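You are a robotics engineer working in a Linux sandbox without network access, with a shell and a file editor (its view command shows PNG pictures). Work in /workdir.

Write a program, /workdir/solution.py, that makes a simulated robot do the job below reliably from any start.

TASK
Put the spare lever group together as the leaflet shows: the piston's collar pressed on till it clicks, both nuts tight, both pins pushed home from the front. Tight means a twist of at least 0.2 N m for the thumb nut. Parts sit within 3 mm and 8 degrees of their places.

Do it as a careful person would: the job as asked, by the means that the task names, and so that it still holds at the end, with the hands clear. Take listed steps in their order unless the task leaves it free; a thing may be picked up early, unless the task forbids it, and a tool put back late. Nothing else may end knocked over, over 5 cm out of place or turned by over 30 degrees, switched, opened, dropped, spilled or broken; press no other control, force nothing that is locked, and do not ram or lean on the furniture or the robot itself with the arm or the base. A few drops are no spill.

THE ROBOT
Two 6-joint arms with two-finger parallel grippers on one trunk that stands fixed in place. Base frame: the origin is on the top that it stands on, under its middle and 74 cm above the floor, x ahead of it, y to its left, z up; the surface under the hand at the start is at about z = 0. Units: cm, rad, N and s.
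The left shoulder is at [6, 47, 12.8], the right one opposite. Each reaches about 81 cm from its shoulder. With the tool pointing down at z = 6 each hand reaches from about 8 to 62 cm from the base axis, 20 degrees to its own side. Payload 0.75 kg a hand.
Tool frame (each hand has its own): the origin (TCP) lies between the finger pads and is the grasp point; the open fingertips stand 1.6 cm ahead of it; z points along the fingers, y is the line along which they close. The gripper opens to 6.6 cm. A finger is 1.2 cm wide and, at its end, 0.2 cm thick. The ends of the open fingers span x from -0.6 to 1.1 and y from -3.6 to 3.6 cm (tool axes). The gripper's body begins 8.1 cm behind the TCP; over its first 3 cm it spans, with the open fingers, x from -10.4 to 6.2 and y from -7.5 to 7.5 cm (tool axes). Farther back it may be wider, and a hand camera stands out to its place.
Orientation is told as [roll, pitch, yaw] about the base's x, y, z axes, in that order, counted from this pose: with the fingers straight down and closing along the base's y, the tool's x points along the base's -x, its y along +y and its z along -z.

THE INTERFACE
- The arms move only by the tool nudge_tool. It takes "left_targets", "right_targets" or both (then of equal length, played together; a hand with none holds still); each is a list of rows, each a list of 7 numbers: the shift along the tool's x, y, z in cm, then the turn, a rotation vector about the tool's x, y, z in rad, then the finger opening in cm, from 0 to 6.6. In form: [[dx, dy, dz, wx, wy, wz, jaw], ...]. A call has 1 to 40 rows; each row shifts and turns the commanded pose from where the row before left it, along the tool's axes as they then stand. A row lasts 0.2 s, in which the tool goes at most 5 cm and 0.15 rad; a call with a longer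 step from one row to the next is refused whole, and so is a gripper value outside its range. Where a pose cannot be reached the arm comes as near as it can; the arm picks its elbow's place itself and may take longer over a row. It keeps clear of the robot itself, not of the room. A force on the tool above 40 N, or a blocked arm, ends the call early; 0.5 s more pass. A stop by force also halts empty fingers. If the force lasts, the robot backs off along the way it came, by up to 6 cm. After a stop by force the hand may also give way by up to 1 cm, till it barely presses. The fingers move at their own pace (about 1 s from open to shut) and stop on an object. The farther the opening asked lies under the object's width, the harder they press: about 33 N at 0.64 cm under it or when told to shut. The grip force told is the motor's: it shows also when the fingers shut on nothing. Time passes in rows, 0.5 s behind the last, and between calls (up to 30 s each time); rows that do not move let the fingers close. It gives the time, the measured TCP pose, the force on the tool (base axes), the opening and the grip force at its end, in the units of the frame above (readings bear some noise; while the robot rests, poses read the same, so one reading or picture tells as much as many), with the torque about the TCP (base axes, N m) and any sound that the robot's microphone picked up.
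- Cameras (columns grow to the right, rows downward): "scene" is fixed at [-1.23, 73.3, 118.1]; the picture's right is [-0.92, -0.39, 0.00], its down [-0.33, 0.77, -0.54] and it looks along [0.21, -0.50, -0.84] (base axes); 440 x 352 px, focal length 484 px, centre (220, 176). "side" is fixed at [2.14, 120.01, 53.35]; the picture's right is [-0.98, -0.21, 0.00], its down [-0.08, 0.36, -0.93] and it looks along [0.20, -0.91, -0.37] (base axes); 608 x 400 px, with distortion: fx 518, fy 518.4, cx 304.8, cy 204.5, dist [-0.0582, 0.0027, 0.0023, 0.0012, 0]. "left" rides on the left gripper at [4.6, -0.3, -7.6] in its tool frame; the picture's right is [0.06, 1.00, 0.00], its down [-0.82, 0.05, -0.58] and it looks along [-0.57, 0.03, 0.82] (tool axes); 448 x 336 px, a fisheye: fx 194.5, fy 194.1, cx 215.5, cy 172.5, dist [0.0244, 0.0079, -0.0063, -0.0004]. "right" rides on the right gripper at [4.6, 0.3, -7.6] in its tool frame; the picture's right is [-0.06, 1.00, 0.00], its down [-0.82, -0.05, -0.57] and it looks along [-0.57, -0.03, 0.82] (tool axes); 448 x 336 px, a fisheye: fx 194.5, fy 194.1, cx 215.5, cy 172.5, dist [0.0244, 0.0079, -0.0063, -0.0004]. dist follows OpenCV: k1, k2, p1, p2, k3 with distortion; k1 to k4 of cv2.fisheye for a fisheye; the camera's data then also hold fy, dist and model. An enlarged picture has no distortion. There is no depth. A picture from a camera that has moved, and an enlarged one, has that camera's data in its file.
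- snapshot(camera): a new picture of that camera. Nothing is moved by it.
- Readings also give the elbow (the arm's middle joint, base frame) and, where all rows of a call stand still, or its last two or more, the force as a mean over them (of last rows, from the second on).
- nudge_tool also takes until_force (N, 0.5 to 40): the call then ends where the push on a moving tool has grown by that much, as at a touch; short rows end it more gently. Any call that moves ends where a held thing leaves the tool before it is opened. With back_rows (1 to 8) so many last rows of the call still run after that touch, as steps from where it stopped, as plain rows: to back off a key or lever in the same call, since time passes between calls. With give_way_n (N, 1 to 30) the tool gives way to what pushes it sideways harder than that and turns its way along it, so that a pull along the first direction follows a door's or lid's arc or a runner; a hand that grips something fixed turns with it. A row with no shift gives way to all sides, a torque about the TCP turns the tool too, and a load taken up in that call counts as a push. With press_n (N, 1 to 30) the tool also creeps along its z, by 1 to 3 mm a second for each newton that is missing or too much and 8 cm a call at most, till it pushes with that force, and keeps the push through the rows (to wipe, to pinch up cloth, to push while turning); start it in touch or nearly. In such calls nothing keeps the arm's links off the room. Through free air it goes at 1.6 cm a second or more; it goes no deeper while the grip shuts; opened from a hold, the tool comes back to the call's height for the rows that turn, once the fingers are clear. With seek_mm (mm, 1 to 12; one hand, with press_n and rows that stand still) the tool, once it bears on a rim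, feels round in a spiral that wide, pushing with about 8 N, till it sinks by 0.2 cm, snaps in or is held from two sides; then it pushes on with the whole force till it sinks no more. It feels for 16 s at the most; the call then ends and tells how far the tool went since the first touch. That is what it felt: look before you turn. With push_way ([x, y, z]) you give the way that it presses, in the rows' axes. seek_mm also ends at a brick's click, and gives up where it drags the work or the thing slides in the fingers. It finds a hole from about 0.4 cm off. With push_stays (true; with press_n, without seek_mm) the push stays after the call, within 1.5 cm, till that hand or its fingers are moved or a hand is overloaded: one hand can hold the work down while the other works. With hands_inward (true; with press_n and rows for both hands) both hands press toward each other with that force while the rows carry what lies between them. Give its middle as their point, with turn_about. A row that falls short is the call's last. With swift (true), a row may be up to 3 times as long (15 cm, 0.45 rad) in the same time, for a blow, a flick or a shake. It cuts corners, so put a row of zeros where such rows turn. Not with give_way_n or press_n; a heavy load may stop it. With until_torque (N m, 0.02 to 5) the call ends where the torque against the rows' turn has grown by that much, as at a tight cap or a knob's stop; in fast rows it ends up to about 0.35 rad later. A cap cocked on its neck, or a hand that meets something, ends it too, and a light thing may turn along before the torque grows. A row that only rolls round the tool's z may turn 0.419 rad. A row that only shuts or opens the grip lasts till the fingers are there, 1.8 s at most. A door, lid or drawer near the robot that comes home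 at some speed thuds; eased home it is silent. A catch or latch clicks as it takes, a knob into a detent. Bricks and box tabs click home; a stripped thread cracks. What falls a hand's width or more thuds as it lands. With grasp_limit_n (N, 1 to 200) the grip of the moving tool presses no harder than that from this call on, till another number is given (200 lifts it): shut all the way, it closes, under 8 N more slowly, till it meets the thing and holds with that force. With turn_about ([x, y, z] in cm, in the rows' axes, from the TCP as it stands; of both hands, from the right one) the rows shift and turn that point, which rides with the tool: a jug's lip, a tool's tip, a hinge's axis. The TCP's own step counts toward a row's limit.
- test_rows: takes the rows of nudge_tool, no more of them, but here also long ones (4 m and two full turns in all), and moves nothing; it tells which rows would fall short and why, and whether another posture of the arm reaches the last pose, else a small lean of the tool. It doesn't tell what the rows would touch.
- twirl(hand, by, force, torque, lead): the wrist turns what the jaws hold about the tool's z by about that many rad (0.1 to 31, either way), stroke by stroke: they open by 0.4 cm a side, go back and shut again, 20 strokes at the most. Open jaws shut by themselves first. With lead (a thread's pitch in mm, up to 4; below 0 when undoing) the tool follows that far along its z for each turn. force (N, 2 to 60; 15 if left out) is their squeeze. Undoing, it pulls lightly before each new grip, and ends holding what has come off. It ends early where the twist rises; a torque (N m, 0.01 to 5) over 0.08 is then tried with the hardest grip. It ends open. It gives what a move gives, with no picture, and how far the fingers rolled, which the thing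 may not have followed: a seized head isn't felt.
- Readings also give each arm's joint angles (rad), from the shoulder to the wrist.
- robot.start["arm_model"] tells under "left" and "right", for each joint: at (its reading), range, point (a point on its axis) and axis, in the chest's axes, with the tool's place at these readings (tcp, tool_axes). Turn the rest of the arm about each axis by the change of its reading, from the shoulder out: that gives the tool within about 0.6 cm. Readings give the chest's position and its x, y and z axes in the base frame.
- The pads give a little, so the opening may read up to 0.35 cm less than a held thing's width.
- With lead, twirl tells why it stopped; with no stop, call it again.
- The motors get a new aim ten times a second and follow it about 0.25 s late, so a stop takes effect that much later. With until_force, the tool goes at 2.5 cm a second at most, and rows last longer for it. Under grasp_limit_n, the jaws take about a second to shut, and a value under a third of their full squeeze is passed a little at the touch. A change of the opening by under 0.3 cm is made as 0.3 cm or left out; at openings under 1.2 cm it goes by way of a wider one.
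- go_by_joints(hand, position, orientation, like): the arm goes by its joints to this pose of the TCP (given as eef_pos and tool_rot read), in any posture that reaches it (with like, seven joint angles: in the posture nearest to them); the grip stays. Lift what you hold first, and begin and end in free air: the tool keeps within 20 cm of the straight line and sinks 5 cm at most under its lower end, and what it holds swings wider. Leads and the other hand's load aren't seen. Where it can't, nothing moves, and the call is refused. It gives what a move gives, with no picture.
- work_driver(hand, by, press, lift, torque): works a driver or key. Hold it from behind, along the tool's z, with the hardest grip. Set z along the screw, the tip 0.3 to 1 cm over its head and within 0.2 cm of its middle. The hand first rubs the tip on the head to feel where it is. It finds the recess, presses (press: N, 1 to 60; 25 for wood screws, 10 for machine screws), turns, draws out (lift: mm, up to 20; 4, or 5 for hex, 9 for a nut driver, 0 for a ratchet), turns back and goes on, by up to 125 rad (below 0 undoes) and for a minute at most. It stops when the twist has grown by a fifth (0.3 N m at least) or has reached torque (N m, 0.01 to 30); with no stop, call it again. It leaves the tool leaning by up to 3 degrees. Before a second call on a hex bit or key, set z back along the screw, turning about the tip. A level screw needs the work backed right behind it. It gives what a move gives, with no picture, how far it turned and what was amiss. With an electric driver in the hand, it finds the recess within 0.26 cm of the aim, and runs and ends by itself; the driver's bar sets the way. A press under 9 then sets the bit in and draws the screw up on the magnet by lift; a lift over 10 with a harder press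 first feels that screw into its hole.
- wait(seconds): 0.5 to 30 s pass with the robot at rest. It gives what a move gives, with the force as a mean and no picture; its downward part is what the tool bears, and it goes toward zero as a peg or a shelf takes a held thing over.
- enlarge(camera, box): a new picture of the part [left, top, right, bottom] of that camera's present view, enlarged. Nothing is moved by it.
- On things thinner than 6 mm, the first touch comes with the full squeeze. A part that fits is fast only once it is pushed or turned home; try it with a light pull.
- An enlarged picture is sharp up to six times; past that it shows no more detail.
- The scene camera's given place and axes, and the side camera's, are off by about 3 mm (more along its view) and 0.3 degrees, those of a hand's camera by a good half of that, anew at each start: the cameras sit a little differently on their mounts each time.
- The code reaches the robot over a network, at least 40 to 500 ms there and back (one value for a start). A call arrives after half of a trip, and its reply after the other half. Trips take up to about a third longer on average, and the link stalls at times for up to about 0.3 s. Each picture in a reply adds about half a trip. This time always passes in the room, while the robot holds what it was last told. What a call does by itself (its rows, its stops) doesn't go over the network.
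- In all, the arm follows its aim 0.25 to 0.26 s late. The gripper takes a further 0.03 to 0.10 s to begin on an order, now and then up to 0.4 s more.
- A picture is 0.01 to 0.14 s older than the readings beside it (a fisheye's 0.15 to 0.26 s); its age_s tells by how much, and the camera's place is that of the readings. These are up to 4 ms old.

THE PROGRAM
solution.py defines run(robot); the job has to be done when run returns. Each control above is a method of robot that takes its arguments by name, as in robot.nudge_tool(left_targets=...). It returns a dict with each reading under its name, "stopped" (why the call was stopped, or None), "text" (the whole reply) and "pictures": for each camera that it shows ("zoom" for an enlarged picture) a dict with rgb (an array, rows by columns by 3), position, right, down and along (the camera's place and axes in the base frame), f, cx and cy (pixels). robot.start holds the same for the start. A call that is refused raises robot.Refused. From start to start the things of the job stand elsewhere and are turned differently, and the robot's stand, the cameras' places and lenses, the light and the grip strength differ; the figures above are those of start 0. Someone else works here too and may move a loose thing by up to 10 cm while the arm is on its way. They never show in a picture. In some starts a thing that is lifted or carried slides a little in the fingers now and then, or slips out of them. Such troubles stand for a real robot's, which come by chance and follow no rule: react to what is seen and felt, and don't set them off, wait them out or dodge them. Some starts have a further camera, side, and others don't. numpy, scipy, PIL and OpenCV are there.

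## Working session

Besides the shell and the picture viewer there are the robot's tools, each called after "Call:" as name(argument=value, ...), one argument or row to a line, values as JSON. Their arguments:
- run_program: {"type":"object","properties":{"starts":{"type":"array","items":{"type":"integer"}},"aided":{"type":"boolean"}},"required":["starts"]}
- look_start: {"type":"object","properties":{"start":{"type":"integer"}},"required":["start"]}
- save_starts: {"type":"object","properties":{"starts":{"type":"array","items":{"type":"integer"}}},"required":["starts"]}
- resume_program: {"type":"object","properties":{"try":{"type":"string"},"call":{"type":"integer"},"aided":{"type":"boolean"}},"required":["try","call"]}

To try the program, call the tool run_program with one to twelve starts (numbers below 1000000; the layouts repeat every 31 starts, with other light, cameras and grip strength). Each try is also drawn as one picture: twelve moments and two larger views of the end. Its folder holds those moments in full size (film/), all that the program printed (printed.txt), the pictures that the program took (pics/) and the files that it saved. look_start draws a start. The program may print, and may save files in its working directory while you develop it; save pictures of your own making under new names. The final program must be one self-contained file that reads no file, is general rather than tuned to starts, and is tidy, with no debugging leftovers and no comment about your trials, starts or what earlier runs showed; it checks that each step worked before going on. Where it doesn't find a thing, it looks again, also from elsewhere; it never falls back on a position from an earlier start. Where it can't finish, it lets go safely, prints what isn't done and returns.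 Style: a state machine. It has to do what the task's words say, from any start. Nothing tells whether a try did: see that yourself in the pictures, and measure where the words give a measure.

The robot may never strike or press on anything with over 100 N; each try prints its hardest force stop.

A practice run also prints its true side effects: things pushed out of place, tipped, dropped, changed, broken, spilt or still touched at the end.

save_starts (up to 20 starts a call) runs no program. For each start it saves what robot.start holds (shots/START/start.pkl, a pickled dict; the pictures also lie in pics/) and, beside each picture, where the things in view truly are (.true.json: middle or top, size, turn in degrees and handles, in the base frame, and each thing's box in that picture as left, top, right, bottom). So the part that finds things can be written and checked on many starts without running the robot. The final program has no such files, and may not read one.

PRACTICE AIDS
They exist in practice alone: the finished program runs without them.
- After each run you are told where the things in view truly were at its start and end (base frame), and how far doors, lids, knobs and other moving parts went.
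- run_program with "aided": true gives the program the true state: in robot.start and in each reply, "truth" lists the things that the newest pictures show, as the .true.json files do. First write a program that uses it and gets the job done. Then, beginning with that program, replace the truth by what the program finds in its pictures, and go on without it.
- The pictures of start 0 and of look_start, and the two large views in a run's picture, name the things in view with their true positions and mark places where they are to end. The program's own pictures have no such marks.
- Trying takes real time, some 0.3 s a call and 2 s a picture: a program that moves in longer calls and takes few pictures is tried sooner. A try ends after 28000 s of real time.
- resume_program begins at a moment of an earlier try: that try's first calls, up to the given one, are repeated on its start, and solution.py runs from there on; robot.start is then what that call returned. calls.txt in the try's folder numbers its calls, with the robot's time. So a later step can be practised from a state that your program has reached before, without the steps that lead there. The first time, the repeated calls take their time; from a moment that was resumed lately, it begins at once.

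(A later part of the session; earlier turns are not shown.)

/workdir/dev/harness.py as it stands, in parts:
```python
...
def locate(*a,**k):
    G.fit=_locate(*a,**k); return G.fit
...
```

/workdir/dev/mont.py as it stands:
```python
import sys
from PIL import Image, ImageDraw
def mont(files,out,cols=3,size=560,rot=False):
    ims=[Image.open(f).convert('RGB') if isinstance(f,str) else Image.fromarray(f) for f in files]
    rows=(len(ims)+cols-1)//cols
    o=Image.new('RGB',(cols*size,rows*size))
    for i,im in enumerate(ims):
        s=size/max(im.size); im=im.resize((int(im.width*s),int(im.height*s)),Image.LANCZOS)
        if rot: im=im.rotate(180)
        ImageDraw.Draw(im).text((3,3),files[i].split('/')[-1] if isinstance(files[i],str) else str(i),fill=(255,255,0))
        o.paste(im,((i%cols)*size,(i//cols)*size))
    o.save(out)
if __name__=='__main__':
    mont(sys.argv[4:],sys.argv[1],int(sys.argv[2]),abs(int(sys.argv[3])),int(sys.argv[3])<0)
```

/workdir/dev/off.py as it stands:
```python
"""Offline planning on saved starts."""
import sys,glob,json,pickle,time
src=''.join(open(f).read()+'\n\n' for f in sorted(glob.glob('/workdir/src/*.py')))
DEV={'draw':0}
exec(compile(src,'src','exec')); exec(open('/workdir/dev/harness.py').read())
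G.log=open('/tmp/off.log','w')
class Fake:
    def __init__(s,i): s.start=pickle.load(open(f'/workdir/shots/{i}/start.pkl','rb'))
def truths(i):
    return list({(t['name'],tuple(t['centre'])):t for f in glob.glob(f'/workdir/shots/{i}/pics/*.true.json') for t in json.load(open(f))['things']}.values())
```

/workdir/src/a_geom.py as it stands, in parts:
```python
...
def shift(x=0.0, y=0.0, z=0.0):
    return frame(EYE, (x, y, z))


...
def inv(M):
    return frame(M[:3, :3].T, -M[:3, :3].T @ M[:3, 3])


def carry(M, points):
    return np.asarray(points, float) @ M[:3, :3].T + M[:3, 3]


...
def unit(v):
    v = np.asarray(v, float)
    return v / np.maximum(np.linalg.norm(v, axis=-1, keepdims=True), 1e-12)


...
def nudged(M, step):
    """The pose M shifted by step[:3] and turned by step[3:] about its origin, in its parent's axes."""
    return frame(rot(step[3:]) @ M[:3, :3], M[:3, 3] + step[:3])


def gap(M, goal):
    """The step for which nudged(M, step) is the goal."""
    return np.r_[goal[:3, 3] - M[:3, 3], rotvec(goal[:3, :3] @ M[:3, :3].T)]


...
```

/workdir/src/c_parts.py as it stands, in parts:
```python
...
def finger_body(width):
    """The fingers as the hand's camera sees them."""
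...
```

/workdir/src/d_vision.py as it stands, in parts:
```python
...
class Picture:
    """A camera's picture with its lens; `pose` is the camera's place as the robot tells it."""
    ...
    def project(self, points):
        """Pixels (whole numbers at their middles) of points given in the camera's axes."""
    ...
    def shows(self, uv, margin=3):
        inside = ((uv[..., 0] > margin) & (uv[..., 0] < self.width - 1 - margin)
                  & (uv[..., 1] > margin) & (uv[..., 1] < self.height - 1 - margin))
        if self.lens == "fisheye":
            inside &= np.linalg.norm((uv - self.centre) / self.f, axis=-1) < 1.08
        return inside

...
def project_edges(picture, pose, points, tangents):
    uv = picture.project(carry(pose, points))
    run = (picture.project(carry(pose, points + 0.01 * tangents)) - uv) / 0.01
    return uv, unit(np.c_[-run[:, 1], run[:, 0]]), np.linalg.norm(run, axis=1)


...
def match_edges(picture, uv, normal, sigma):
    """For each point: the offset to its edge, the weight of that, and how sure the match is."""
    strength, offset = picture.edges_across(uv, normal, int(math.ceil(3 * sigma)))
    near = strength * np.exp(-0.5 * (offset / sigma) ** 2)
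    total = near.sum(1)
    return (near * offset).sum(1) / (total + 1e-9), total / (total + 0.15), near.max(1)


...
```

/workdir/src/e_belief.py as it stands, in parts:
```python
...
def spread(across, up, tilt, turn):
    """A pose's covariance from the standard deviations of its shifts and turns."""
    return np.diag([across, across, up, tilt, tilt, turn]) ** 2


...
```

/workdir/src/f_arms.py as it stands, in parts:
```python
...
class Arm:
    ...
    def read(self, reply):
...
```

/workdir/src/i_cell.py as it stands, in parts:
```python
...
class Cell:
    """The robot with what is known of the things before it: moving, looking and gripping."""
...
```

```bash
cd /workdir/runs; for s in 0 5 9; do stat -c '%y' 010_start$s/log.txt; grep -E 'fingers|offsets|tipz|see' 010_start$s/log.txt | cut -c1-150; done; grep -B1 tipz 010_start0/log.txt | grep nudge; python3 ../dev/mont.py /tmp/m1.png 4 448 $(ls 010_start0/v*.jpg | head -8)
```

```text
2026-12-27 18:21:06.957625602 +0000
   3    5.4    fingers left score 0.69 mount [-0.18  0.14  0.33 -0.01 -0.1  -0.06] sd [0.04 0.05 0.04]
   5    7.5    fingers left score 0.65 mount [-0.15  0.13  0.38 -0.04 -0.41 -0.09] sd [0.04 0.04 0.04]
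   7    9.4    fingers left score 0.67 mount [-0.14  0.13  0.4  -0.   -0.6  -0.12] sd [0.04 0.04 0.04]
   9   11.5    fingers left score 0.70 mount [-0.14  0.13  0.39 -0.01 -0.59 -0.11] sd [0.04 0.04 0.04]
  12   15.8    see collar OK score 0.84 n 579 chi 2.5 off [-0.6  -0.01  0.4 ] [-0.7 -0.7 -2.4] sd 1.73 err [-0.02  0.04 -0.  ] tilt 0.1/0 yaw -52.0/-5
  13   15.8    fingers left score 0.72 mount [-0.14  0.13  0.38 -0.03 -0.56 -0.11] sd [0.04 0.04 0.03]
  15   21.0    see collar OK score 0.78 n 781 chi 13.4 off [0.09 0.12 0.05] [-0.6  1.6 -0.9] sd 0.09 err [ 0.03 -0.01  0.  ] tilt 0.0/0 yaw -52.0/-52.
  16   21.0    fingers left score 0.71 mount [-0.16  0.14  0.36  0.01 -0.24 -0.1 ] sd [0.03 0.03 0.03]
  18   29.5    see collar OK score 0.84 n 784 chi 13.0 off [0.01 0.2  0.08] [-0.7 -0.8  0.5] sd 0.08 err [ 0.04 -0.01 -0.  ] tilt 0.0/0 yaw -52.0/-52.
  19   29.5    fingers left score 0.71 mount [-0.18  0.13  0.34 -0.01 -0.01 -0.1 ] sd [0.03 0.03 0.03]
  21   34.6    see collar OK score 0.81 n 791 chi 14.5 off [-0.01  0.07  0.17] [-0.1 -0.9  1.3] sd 0.10 err [ 0.08 -0.05 -0.01] tilt 0.3/0 yaw -52.0/-
  22   34.6    fingers left score 0.71 mount [-0.17  0.14  0.3  -0.01  0.04 -0.11] sd [0.02 0.03 0.03]
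  24   37.6    see collar OK score 0.88 n 727 chi 11.7 off [ 0.06 -0.11 -0.12] [ 0.3 -0.1  0.1] sd 0.07 err [ 0.14 -0.1  -0.01] tilt 0.4/0 yaw -52.0/-
  25   37.6    fingers left score 0.70 mount [-0.18  0.13  0.27 -0.02  0.04 -0.11] sd [0.02 0.03 0.03]
  27   45.2    see collar OK score 0.80 n 793 chi 0.9 off [ 0.04  0.01 -0.02] [ 0. -0.  0.] sd 0.07 err [ 0.13 -0.09 -0.01] tilt 0.4/0 yaw -52.0/-52.0
  28   45.2    fingers left score 0.69 mount [-0.18  0.12  0.27 -0.02  0.04 -0.11] sd [0.02 0.02 0.03]
  30   52.9    see collar OK score 0.81 n 884 chi 3.1 off [ 0.05 -0.09  0.03] [ 0.2  0.  -0.1] sd 0.07 err [ 0.12 -0.08 -0.01] tilt 0.4/0 yaw -52.0/-5
  31   52.9    fingers left score 0.70 mount [-0.18  0.12  0.27 -0.03  0.03 -0.11] sd [0.02 0.02 0.03]
  31   52.9  offsets [-0.86 -0.49  0.17  1.91 -0.37 -0.55]
  38   61.2    see collar OK score 0.82 n 900 chi 4.1 off [-0.02  0.09  0.  ] [-0.1 -0.1  0. ] sd 0.04 err [ 0.13 -0.09 -0.01] tilt 0.4/0 yaw -52.0/-5
  39   62.3  tipz 1.02 rel 1.03
  40   63.1  tipz 1.03 rel 1.04
  41   64.0  tipz 1.02 rel 1.03
  42   64.8  tipz 1.02 rel 1.03
  43   65.6  tipz 0.98 rel 0.99
  44   66.4  tipz 0.91 rel 0.92
  45   67.2  tipz 0.87 rel 0.88
  46   68.0  tipz 0.68 rel 0.69
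  47   68.0    see collar OK score 0.83 n 891 chi 19.2 off [-0.01  0.02  0.1 ] [-0. -0.  0.] sd 0.03 err [ 0.09 -0.06 -0.01] tilt 0.5/0 yaw -52.0/-52.
  47   68.0  tipz 0.69
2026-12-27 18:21:12.606920074 +0000
   3    4.7    fingers left score 0.70 mount [ 0.06  0.33  0.31 -0.01 -0.08 -0.16] sd [0.04 0.05 0.04]
   5    7.5    fingers left score 0.63 mount [ 0.08  0.32  0.36 -0.02 -0.33 -0.19] sd [0.04 0.04 0.04]
   7   10.1    fingers left score 0.66 mount [ 0.09  0.33  0.38  0.01 -0.51 -0.24] sd [0.04 0.04 0.04]
   9   12.9    fingers left score 0.69 mount [ 0.1   0.33  0.37  0.01 -0.5  -0.22] sd [0.04 0.04 0.04]
  12   20.0    see collar OK score 0.86 n 608 chi 8.4 off [-0.44 -0.85 -0.5 ] [ 1.9 -1.1 -4.9] sd 1.75 err [0.06 0.03 0.  ] tilt 0.1/0 yaw -96.0/-96.0
  13   20.0    fingers left score 0.71 mount [ 0.1   0.32  0.36 -0.03 -0.51 -0.22] sd [0.04 0.04 0.03]
  15   26.5    see collar OK score 0.79 n 791 chi 12.5 off [0.22 0.03 0.03] [-0.5  1.4 -0.5] sd 0.09 err [ 0.08 -0.02  0.  ] tilt 0.1/0 yaw -96.0/-96.
  16   26.5    fingers left score 0.71 mount [ 0.09  0.32  0.34  0.09 -0.23 -0.2 ] sd [0.03 0.03 0.03]
  18   36.1    see collar OK score 0.85 n 781 chi 33.3 off [0.11 0.34 0.19] [-0.9 -0.8  0.5] sd 0.08 err [ 0.08 -0.01 -0.  ] tilt 0.1/0 yaw -96.0/-96.
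  19   36.1    fingers left score 0.72 mount [ 0.09  0.27  0.3   0.1   0.1  -0.2 ] sd [0.03 0.03 0.03]
  21   42.3    see collar OK score 0.81 n 790 chi 22.5 off [0.16 0.01 0.2 ] [-0.  -1.2  2. ] sd 0.09 err [ 0.09 -0.07 -0.01] tilt 0.3/0 yaw -96.0/-96.
  22   42.3    fingers left score 0.70 mount [ 0.09  0.28  0.26  0.13  0.16 -0.21] sd [0.02 0.03 0.03]
  24   46.5    see collar OK score 0.91 n 716 chi 9.4 off [ 0.   -0.   -0.16] [ 0.  -0.4  0.3] sd 0.07 err [ 0.16 -0.18 -0.01] tilt 0.5/0 yaw -96.0/-9
  25   46.5    fingers left score 0.71 mount [ 0.08  0.27  0.23  0.1   0.17 -0.21] sd [0.02 0.03 0.03]
  27   55.3    see collar OK score 0.78 n 815 chi 3.0 off [0.08 0.06 0.03] [-0.1 -0.   0. ] sd 0.07 err [ 0.16 -0.18 -0.01] tilt 0.5/0 yaw -96.0/-96.0
  28   55.3    fingers left score 0.63 mount [ 0.09  0.26  0.23  0.1   0.18 -0.21] sd [0.02 0.02 0.03]
  30   63.9    see collar OK score 0.78 n 883 chi 3.5 off [0.01 0.02 0.07] [-0.1 -0.1 -0.1] sd 0.07 err [ 0.15 -0.17 -0.01] tilt 0.5/0 yaw -96.0/-96.0
  31   63.9    fingers left score 0.71 mount [ 0.1   0.25  0.23  0.09  0.19 -0.21] sd [0.02 0.02 0.03]
  31   63.9  offsets [-2.59 -0.74  1.01  4.21 -3.21 -2.57]
  38   75.3    see collar OK score 0.84 n 900 chi 1.1 off [-0.02  0.03  0.01] [-0.1 -0.1 -0. ] sd 0.04 err [ 0.15 -0.16 -0.01] tilt 0.5/0 yaw -96.0/-9
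  39   77.0  tipz 0.89 rel 0.9
  40   78.1  tipz 0.95 rel 0.96
  41   79.2  tipz 0.93 rel 0.94
  42   80.4  tipz 0.92 rel 0.94
  43   81.5  tipz 0.92 rel 0.93
  44   82.5  tipz 0.9 rel 0.91
  45   83.7  tipz 0.8 rel 0.82
  46   84.8  tipz 0.76 rel 0.77
  47   84.8    see collar OK score 0.83 n 900 chi 2.0 off [ 0.   -0.01 -0.03] [-0.  0. -0.] sd 0.03 err [ 0.16 -0.17 -0.01] tilt 0.5/0 yaw -96.0/-96.0
  47   84.8  tipz 0.72
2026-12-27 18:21:07.505025487 +0000
   3    3.8    fingers left score 0.63 mount [-0.01  0.12  0.06 -0.02 -0.14 -0.08] sd [0.04 0.05 0.04]
   5    5.8    fingers left score 0.63 mount [ 0.02  0.11  0.11 -0.06 -0.44 -0.11] sd [0.04 0.04 0.04]
   7    7.7    fingers left score 0.59 mount [ 0.04  0.13  0.12  0.02 -0.65 -0.12] sd [0.04 0.04 0.04]
   9    9.9    fingers left score 0.69 mount [ 0.04  0.13  0.12  0.01 -0.64 -0.12] sd [0.04 0.04 0.04]
  12   16.3    see collar OK score 0.81 n 584 chi 3.7 off [-0.07  0.52  0.93] [-2.   0.2  1.2] sd 1.90 err [-0.07  0.06 -0.  ] tilt 0.1/0 yaw -92.0/-9
  13   16.3    fingers left score 0.67 mount [ 0.03  0.13  0.1   0.01 -0.59 -0.12] sd [0.04 0.04 0.03]
  15   21.4    see collar OK score 0.78 n 767 chi 33.9 off [0.35 0.25 0.2 ] [-0.8  1.1 -0.1] sd 0.09 err [-0.01 -0.    0.  ] tilt 0.1/0 yaw -92.0/-92.
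  16   21.4    fingers left score 0.72 mount [ 0.04  0.12  0.07  0.06 -0.12 -0.11] sd [0.03 0.04 0.03]
  18   29.8    see collar OK score 0.81 n 783 chi 27.5 off [0.02 0.34 0.25] [-0.3 -0.6  0.1] sd 0.08 err [-0.02  0.01  0.  ] tilt 0.1/0 yaw -92.0/-92.
  19   29.8    fingers left score 0.69 mount [ 0.08  0.08  0.05  0.01  0.04 -0.11] sd [0.03 0.03 0.03]
  21   34.7    see collar OK score 0.78 n 796 chi 20.0 off [0.05 0.2  0.27] [ 0.1  0.1 -0. ] sd 0.09 err [-0.12  0.14 -0.  ] tilt 0.3/0 yaw -92.0/-92.
  22   34.7    fingers left score 0.70 mount [ 0.11  0.07  0.01  0.01  0.07 -0.11] sd [0.03 0.03 0.03]
  24   37.7    see collar OK score 0.89 n 726 chi 3.8 off [ 0.06 -0.   -0.09] [ 0.2  0.3 -0.2] sd 0.09 err [-0.08  0.1  -0.01] tilt 0.4/0 yaw -92.0/-9
  25   37.7    fingers left score 0.66 mount [ 0.1   0.07  0.    0.02  0.07 -0.11] sd [0.02 0.03 0.03]
  27   45.3    see collar OK score 0.76 n 831 chi 12.0 off [0.14 0.12 0.11] [-0. -0.  0.] sd 0.08 err [-0.07  0.08 -0.01] tilt 0.4/0 yaw -92.0/-92.0 c
  28   45.3    fingers left score 0.71 mount [ 0.14  0.05  0.    0.01  0.05 -0.11] sd [0.02 0.02 0.03]
  30   52.8    see collar OK score 0.77 n 863 chi 6.8 off [0.03 0.08 0.09] [-0.1 -0.  -0. ] sd 0.07 err [-0.07  0.08 -0.01] tilt 0.4/0 yaw -92.0/-92.0
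  31   52.8    fingers left score 0.65 mount [ 0.15  0.04  0.    0.01  0.06 -0.11] sd [0.02 0.02 0.03]
  31   52.8  offsets [ 0.86 -0.95  0.84 -1.05  0.44  0.63]
  38   62.1    see collar OK score 0.81 n 900 chi 1.8 off [ 0.01  0.05 -0.02] [-0.1 -0.  -0. ] sd 0.04 err [-0.07  0.07 -0.01] tilt 0.4/0 yaw -92.0/-9
  39   63.1  tipz 1.02 rel 1.03
  40   63.9  tipz 1.06 rel 1.07
  41   64.7  tipz 1.06 rel 1.07
  42   65.4  tipz 1.09 rel 1.1
  43   66.2  tipz 1.09 rel 1.09
  44   67.0  tipz 1.08 rel 1.08
  45   67.8  tipz 1.06 rel 1.07
  46   68.5  tipz 1.04 rel 1.05
  47   68.5    see collar OK score 0.78 n 899 chi 0.3 off [-0.02 -0.   -0.  ] [ 0.  0. -0.] sd 0.03 err [-0.07  0.07 -0.01] tilt 0.4/0 yaw -92.0/-92.0
  47   68.5  tipz 1.02
  39   62.3  . nudge l 1  pos [34.42 25.22  2.43] F [ 0.6 -1.  -1. ] M [0.06 0.22 0.03] w 6.59 0.2 
  40   63.1  . nudge l 1  pos [34.52 25.13  2.44] F [ 2.  -1.1 -1.1] M [0.11 0.25 0.06] w 6.59 0.0 
  41   64.0  . nudge l 1  pos [34.62 25.06  2.43] F [ 3.3 -2.3  0.1] M [0.08 0.18 0.06] w 6.59 0.0 
  42   64.8  . nudge l 1  pos [34.72 24.99  2.43] F [ 4.  -1.6  1. ] M [0.09 0.2  0.02] w 6.59 0.0 
  43   65.6  . nudge l 1  pos [34.77 24.96  2.39] F [ 2.2 -1.1  2.4] M [0.08 0.17 0.05] w 6.59 0.0 
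  44   66.4  . nudge l 1  pos [34.82 24.9   2.32] F [ 2.1 -0.3  3.1] M [0.09 0.21 0.05] w 6.59 0.1 
  45   67.2  . nudge l 1  pos [34.81 24.9   2.28] F [ 1.2 -1.1  3.9] M [0.11 0.18 0.03] w 6.59 0.1 
  46   68.0  . nudge l 1  pos [34.87 24.84  2.09] F [ 0.8 -1.   3.3] M [0.13 0.2  0.03] w 6.59 0.1 
```

View /tmp/m1.png

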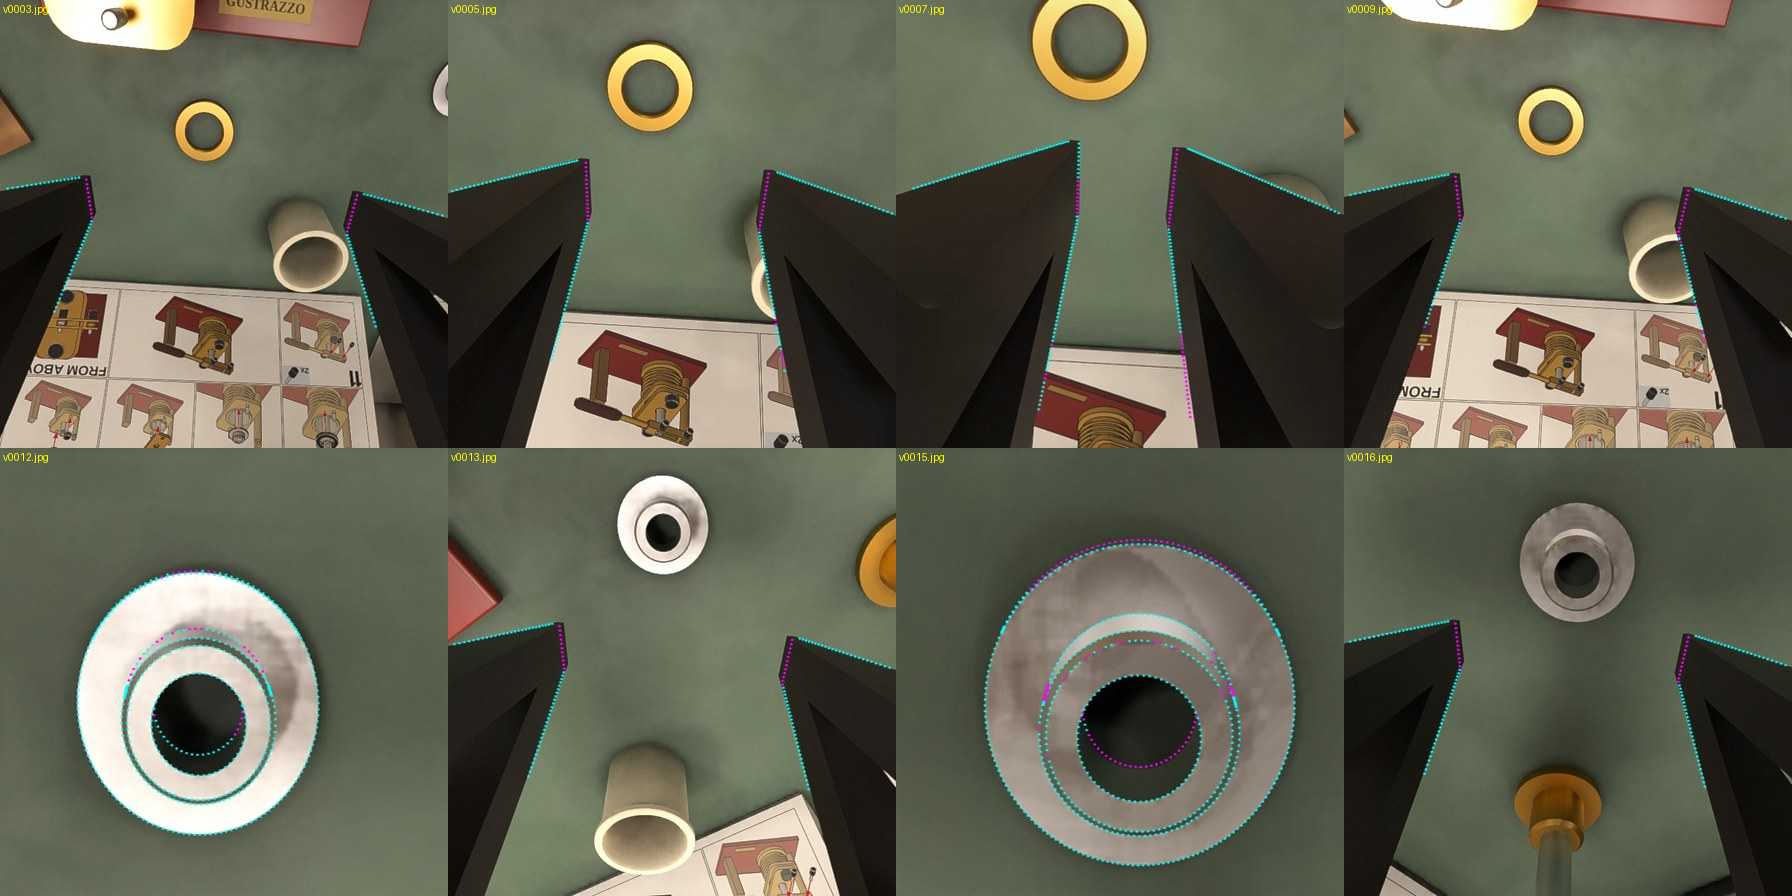

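```bash
cd /workdir; ls runs/010_start0/pics | head -12; cat runs/010_start0/pics/003*.json | head -c 600; cat > /tmp/f1.py <<'E'
exec(open('/workdir/dev/off.py').read())
from scipy.optimize import least_squares
def loadpic(f):
    d=json.load(open(f[:-4]+'.json')); d['rgb']=np.array(Image.open(f).convert('RGB')); return Picture(d)
def lines(P,w):
    xa,xb,d,zt,dx1,dy1,dx2,dy2,th=P; out=[]
    for s in (1,-1):
        A=np.array([xa,d+w/2,zt]); B=np.array([xb,d+w/2,zt]); C=B+[0,th,0]
        for a,b,n in ((A+(B-A)*.1,A+(B-A)*.9,14),(A+.15*np.array([dx1,dy1,-1]),A+2.0*np.array([dx1,dy1,-1]),25),(C+.15*np.array([dx2,dy2,-1]),C+2.0*np.array([dx2,dy2,-1]),25)):
            out.append((np.linspace(a,b,n)*(1,s,1),np.tile(unit(b-a)*(1,s,1),(n,1))))
    return np.vstack([o[0] for o in out]),np.vstack([o[1] for o in out])
views=[]; poses=[]
for si,s in enumerate((0,5,9)):
    calls={c[0]:c for c in pickle.load(open(f'/workdir/runs/010_start{s}/calls.pkl','rb'))}
    cell=Cell(Fake(s)); arm=cell.arms[0]; poses.append(inv(arm.camera.told))
    for n,wn in ((3,2),(5,4),(7,6),(9,8)):
        f=sorted(glob.glob(f'/workdir/runs/010_start{s}/pics/*zoom*.png'))[(n-3)//2]
        pic=loadpic(f); w=calls[wn][3]['left_width']; views.append((si,pic,w))
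    pic,w=views[-4][1:]
    fit=locate(pic,finger_body(w),poses[-1],spread(.25,.25,.005,.005)); poses[-1]=fit.pose
P=np.array([0.76,-0.36,-0.03,1.6,(1.9-.76)/5.1,.5/5.1,(-2.3+.36)/5.1,(2.6-.12)/5.1,0.15])
told=[inv(Cell(Fake(s)).arms[0].camera.told) for s in (0,5,9)]
for sig in (4,3,2,1.5,1,1):
    obs=[]
    for si,pic,w in views:
        p,t=lines(P,w); uv,n,_=project_edges(pic,poses[si],p,t); off,wt,sure=match_edges(pic,uv,n,sig)
        obs.append((uv+n*off[:,None],n,wt*pic.shows(uv)))
    def res(x):
        r=[]
        for (si,pic,w),(uv,n,wt) in zip(views,obs):
            p,t=lines(x[:9],w); r.append(((pic.project(carry(nudged(poses[si],x[9+6*si:15+6*si]),p))-uv)*n).sum(1)*wt)
        for si in range(3):
            g=gap(inv(told[si]),inv(nudged(poses[si],x[9+6*si:15+6*si]))); r.append(g/(0.17,0.17,0.17,.003,.003,.003))
        r.append([(x[8]-0.15)/0.02])
        return np.concatenate(r)
    o=least_squares(res,np.r_[P,np.zeros(18)],loss='soft_l1'); P=o.x[:9]
    poses=[nudged(poses[i],o.x[9+6*i:15+6*i]) for i in range(3)]
    print(sig,P.round(3).tolist(),np.sqrt(np.mean(o.fun**2)).round(2))
print(np.sqrt(np.diag(np.linalg.inv(o.jac.T@o.jac)))[:9].round(3).tolist())
# mean over start pictures
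D=[]
for i in range(31):
    cell=Cell(Fake(i))
    for arm in cell.arms:
        pic=arm.camera.lens; M=inv(arm.camera.told); p,t=lines(P,arm.width); x=np.zeros(3)
        for sig in (5,4,3,2,1.5,1,1):
            uv,n,_=project_edges(pic,M@shift(*x),p,t); off,wt,sure=match_edges(pic,uv,n,sig); tg=uv+n*off[:,None]
            x=least_squares(lambda x:((pic.project(carry(M@shift(*x),p))-tg)*n).sum(1)*wt,x,loss='soft_l1').x
        if sure.mean()>0.6: D.append(np.r_[x,arm.name=='left'])
D=np.array(D); print(len(D),np.median(D,0).round(3).tolist(),D.mean(0).round(3).tolist(),D.std(0)); print(D[D[:,3]>0].mean(0),D[D[:,3]==0].mean(0))
E
python3 /tmp/f1.py
```

```text
000_left.json
000_left.png
000_right.json
000_right.png
000_scene.json
000_scene.png
000_side.json
000_side.png
004_zoom.json
004_zoom.png
006_zoom.json
006_zoom.png
4 [0.798, 0.234, -0.017, 1.616, 0.193, 0.088, -0.611, 0.647, -0.291] 1.3
3 [0.789, 0.125, -0.015, 1.669, 0.178, 0.097, -0.448, 0.54, -0.25] 1.04
2 [0.769, -0.05, -0.013, 1.676, 0.175, 0.107, -0.284, 0.425, -0.138] 0.72
1.5 [0.751, -0.241, -0.011, 1.689, 0.18, 0.11, -0.129, 0.319, -0.018] 0.5
1 [0.74, -0.428, -0.01, 1.699, 0.185, 0.111, 0.004, 0.227, 0.106] 0.3
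1 [0.739, -0.471, -0.009, 1.702, 0.186, 0.111, 0.039, 0.203, 0.137] 0.28
[0.12, 0.125, 0.002, 0.128, 0.005, 0.004, 0.026, 0.017, 0.022]
0 nan nan nancat: 'runs/010_start0/pics/003*.json': No such file or directory
numpy/_core/fromnumeric.py:3860: RuntimeWarning: Mean of empty slice.
  return _methods._mean(a, axis=axis, dtype=dtype,
numpy/_core/_methods.py:144: RuntimeWarning: invalid value encountered in scalar divide
  ret = ret.dtype.type(ret / rcount)
/tmp/f1.py:50: RuntimeWarning: Mean of empty slice.
  D=np.array(D); print(len(D),np.median(D,0).round(3).tolist(),D.mean(0).round(3).tolist(),D.std(0)); print(D[D[:,3]>0].mean(0),D[D[:,3]==0].mean(0))
numpy/_core/_methods.py:222: RuntimeWarning: Degrees of freedom <= 0 for slice
  ret = _var(a, axis=axis, dtype=dtype, out=out, ddof=ddof,
numpy/_core/_methods.py:180: RuntimeWarning: invalid value encountered in divide
  arrmean = um.true_divide(arrmean, div, out=arrmean,
numpy/_core/_methods.py:214: RuntimeWarning: invalid value encountered in scalar divide
  ret = ret.dtype.type(ret / rcount)
Traceback (most recent call last):
  File "/tmp/f1.py", line 50, in <module>
    D=np.array(D); print(len(D),np.median(D,0).round(3).tolist(),D.mean(0).round(3).tolist(),D.std(0)); print(D[D[:,3]>0].mean(0),D[D[:,3]==0].mean(0))
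                                                                                                                ~^^^^^
IndexError: too many indices for array: array is 1-dimensional, but 2 were indexed
```

```bash
cd /workdir; sed -i 's/for sig in (4,3,2,1.5,1,1):/for sig in (4,3,2,1.5,1,1,1,1):/; s/r.append(\[(x\[8\]-0.15)\/0.02\])/r.append([(x[8]-0.15)\/0.005,(x[0]-x[1]-1.2)\/0.005])/; s/if sure.mean()>0.6: D/if sure.mean()>0.3: D/; s/,loss=.soft_l1.); P=/); P=/' /tmp/f1.py; cat >> /tmp/f1.py <<'E'
ims=[]
for si,pic,w in views[:4]+[(None,arm.camera.lens,6.59)]:
    p,t=lines(P,w); uv,n,_=project_edges(pic,poses[si] if si is not None else M@shift(*x),p,t); im=cv2.resize((np.sqrt(pic.rgb/255.)*255).astype(np.uint8),None,fx=2,fy=2,interpolation=cv2.INTER_CUBIC)
    for u,v in (uv+.5)*2-.5: cv2.circle(im,(int(u*16),int(v*16)),14,(0,255,255),-1,cv2.LINE_AA,4)
    ims.append(im)
sys.path.insert(0,'/workdir/dev'); from mont import mont; mont([ims[0],ims[2],ims[4]],'/tmp/m1.png',2,896)
E
python3 /tmp/f1.py
```

```text
4 [0.83, -0.359, -0.026, 1.582, 0.185, 0.096, -0.162, 0.335, 0.145] 1.28
3 [0.813, -0.388, -0.02, 1.661, 0.173, 0.101, -0.06, 0.261, 0.14] 0.92
2 [0.792, -0.408, -0.016, 1.687, 0.171, 0.107, -0.013, 0.225, 0.148] 0.6
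1.5 [0.771, -0.426, -0.012, 1.703, 0.176, 0.11, 0.021, 0.202, 0.152] 0.45
1 [0.752, -0.446, -0.01, 1.719, 0.184, 0.11, 0.053, 0.184, 0.152] 0.3
1 [0.747, -0.453, -0.008, 1.724, 0.186, 0.11, 0.072, 0.174, 0.15] 0.28
1 [0.745, -0.455, -0.008, 1.726, 0.187, 0.11, 0.086, 0.166, 0.149] 0.28
1 [0.745, -0.456, -0.008, 1.726, 0.187, 0.11, 0.098, 0.159, 0.149] 0.27
[0.1, 0.1, 0.002, 0.099, 0.004, 0.004, 0.01, 0.008, 0.004]
61 [0.276, -0.028, -0.136, 0.0] [0.265, -0.01, -0.117, 0.492] [0.15 0.13 0.2  0.5 ]
[ 0.24 -0.03 -0.08  1.  ] [ 0.28  0.01 -0.15  0.  ]
```

View /tmp/m1.png

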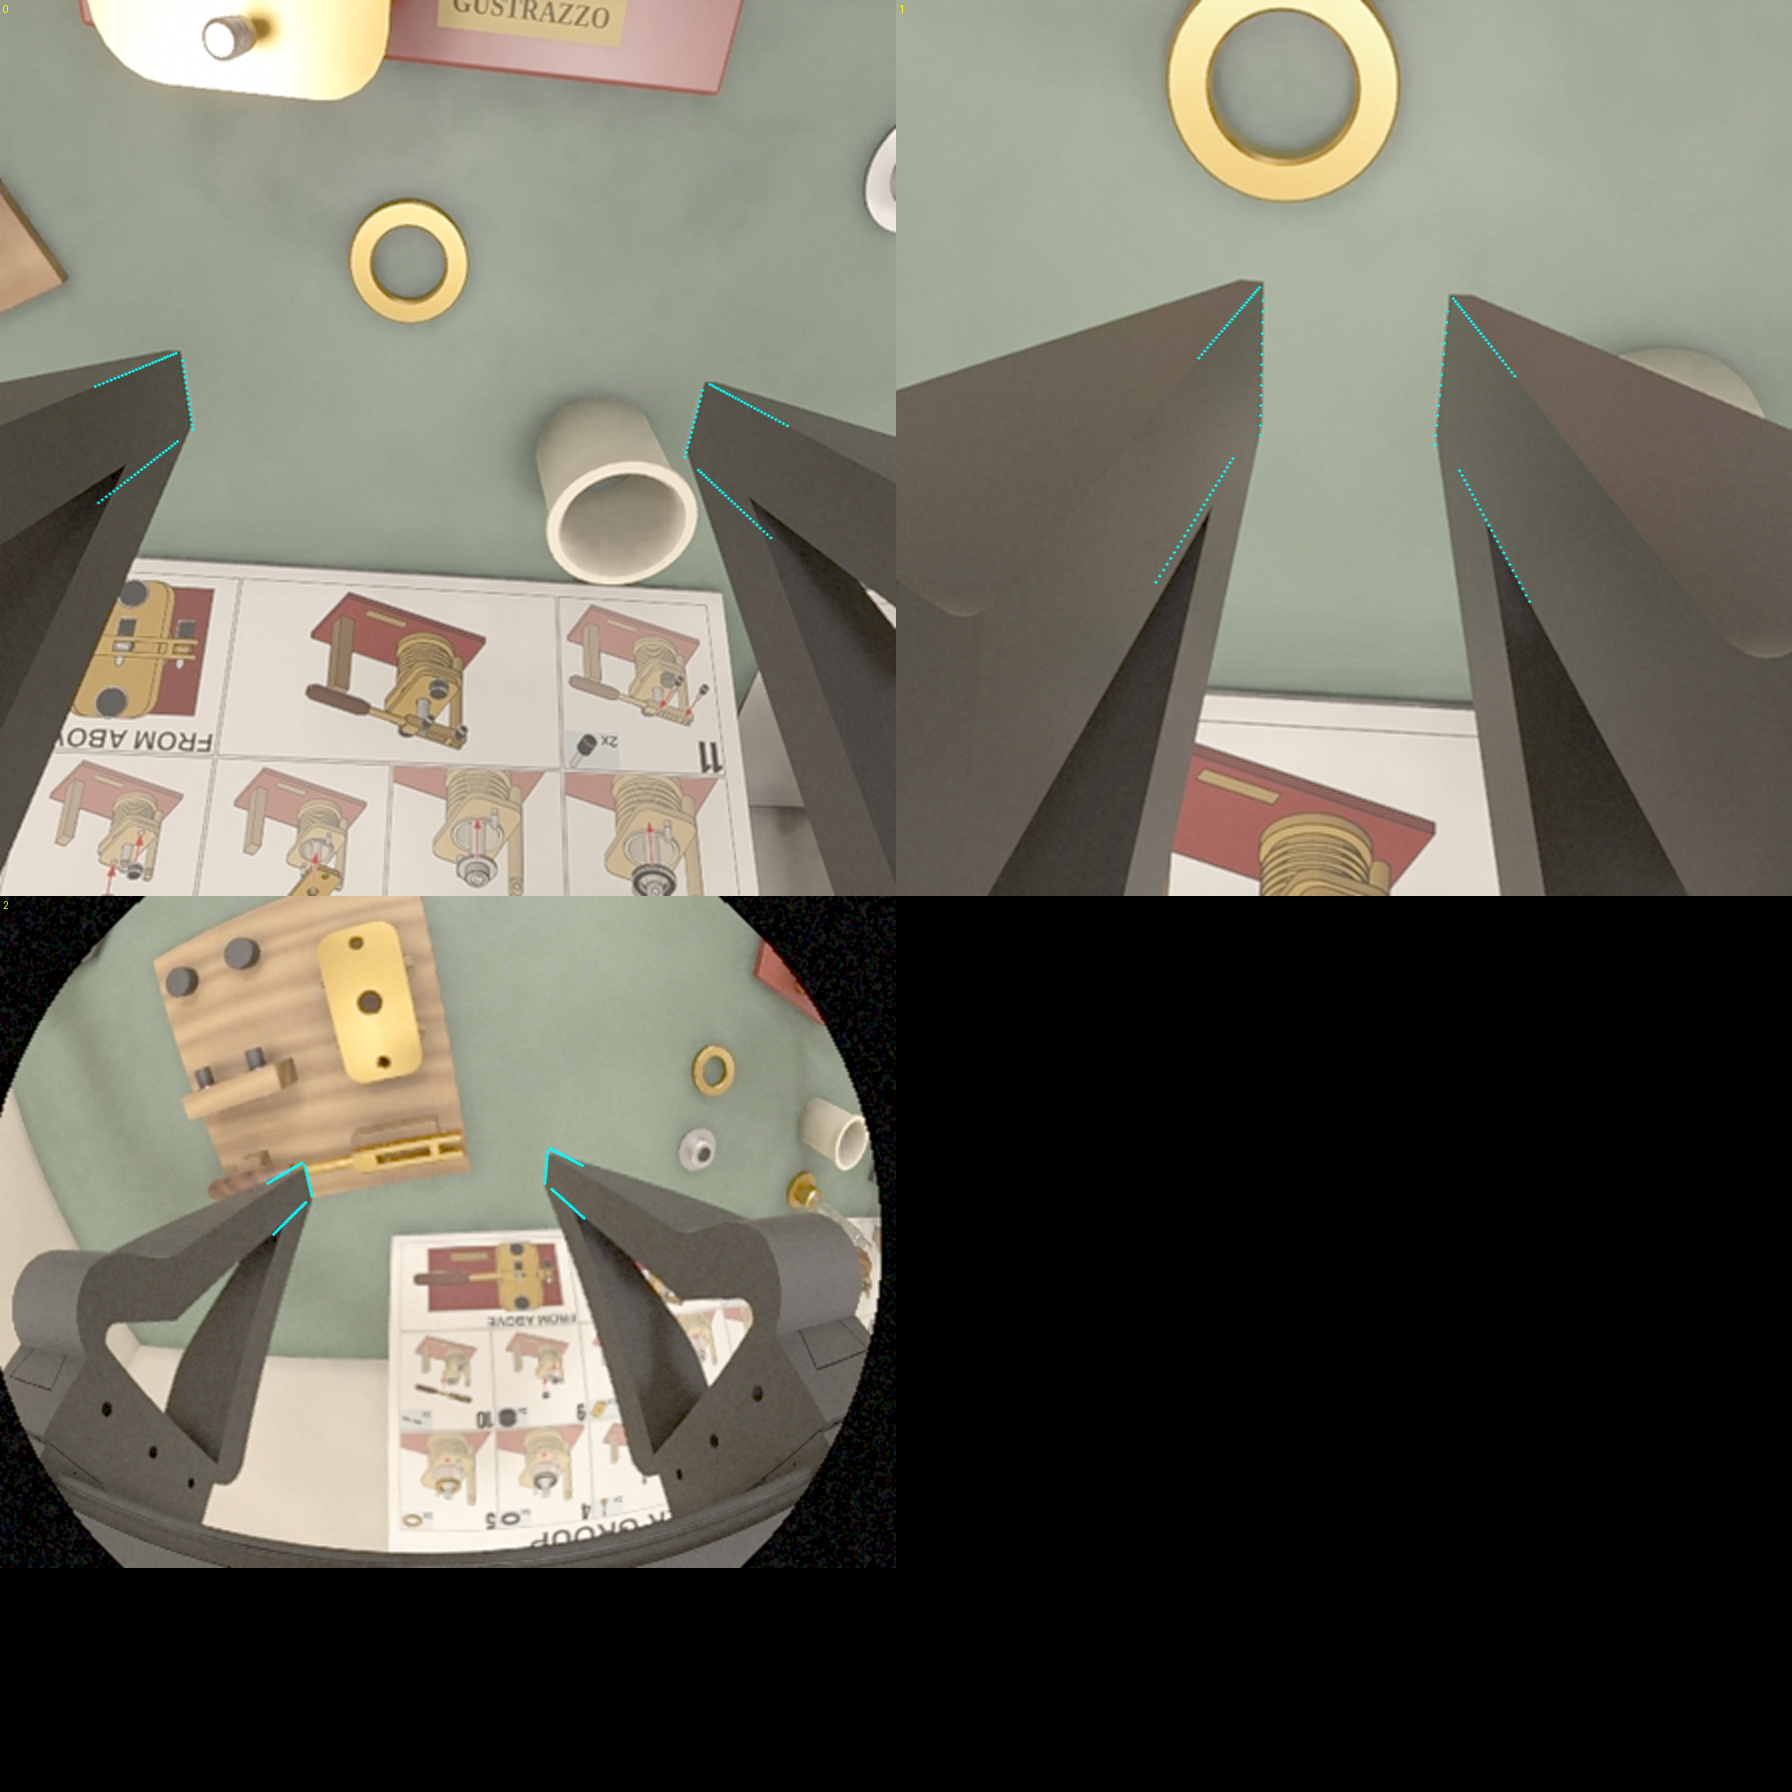

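```bash
cd /workdir; python3 - <<'E'
s=open('/tmp/f1.py').read()
s=s.replace("C=B+[0,th,0]","C=A+[0,th,0]").replace("(A+.15*np.array([dx1,dy1,-1]),A+2.0*np.array([dx1,dy1,-1]),25)","(B+.15*np.array([dx1,dy1,-1]),B+2.5*np.array([dx1,dy1,-1]),25),(A+(C-A)*.3,A+(C-A)*.7,3)")
s=s.replace("P=np.array([0.76,-0.36,-0.03,1.6,(1.9-.76)/5.1,.5/5.1,(-2.3+.36)/5.1,(2.6-.12)/5.1,0.15])","P=np.array([0.76,-0.36,-0.03,1.6,(-2.3+.36)/5.1,.5/5.1,(1.9-.76)/5.1,(2.6-.12)/5.1,0.15])")
s=s.replace("r.append([(x[8]-0.15)/0.005,(x[0]-x[1]-1.2)/0.005])","r.append([(x[8]-0.15)/0.05,(x[0]-x[1]-1.2)/0.1])")
open('/tmp/f1.py','w').write(s)
E
python3 /tmp/f1.py
```

```text
4 [0.746, -0.275, -0.005, 1.704, -0.355, 0.097, 0.181, 0.51, 0.148] 0.58
3 [0.74, -0.275, -0.007, 1.736, -0.354, 0.1, 0.183, 0.489, 0.152] 0.34
2 [0.741, -0.268, -0.008, 1.733, -0.359, 0.101, 0.182, 0.487, 0.158] 0.29
1.5 [0.742, -0.265, -0.008, 1.732, -0.36, 0.101, 0.183, 0.486, 0.158] 0.28
1 [0.742, -0.263, -0.008, 1.73, -0.361, 0.101, 0.183, 0.486, 0.158] 0.27
1 [0.742, -0.263, -0.008, 1.73, -0.361, 0.101, 0.183, 0.486, 0.158] 0.27
1 [0.742, -0.263, -0.008, 1.73, -0.361, 0.102, 0.183, 0.486, 0.158] 0.27
1 [0.742, -0.263, -0.008, 1.73, -0.361, 0.102, 0.183, 0.486, 0.158] 0.27
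[0.1, 0.1, 0.002, 0.099, 0.008, 0.002, 0.005, 0.014, 0.008]
62 [0.137, -0.034, -0.156, 0.5] [0.146, -0.005, -0.156, 0.5] [0.16 0.14 0.17 0.5 ]
[ 0.14 -0.03 -0.14  1.  ] [ 0.15  0.02 -0.17  0.  ]
```

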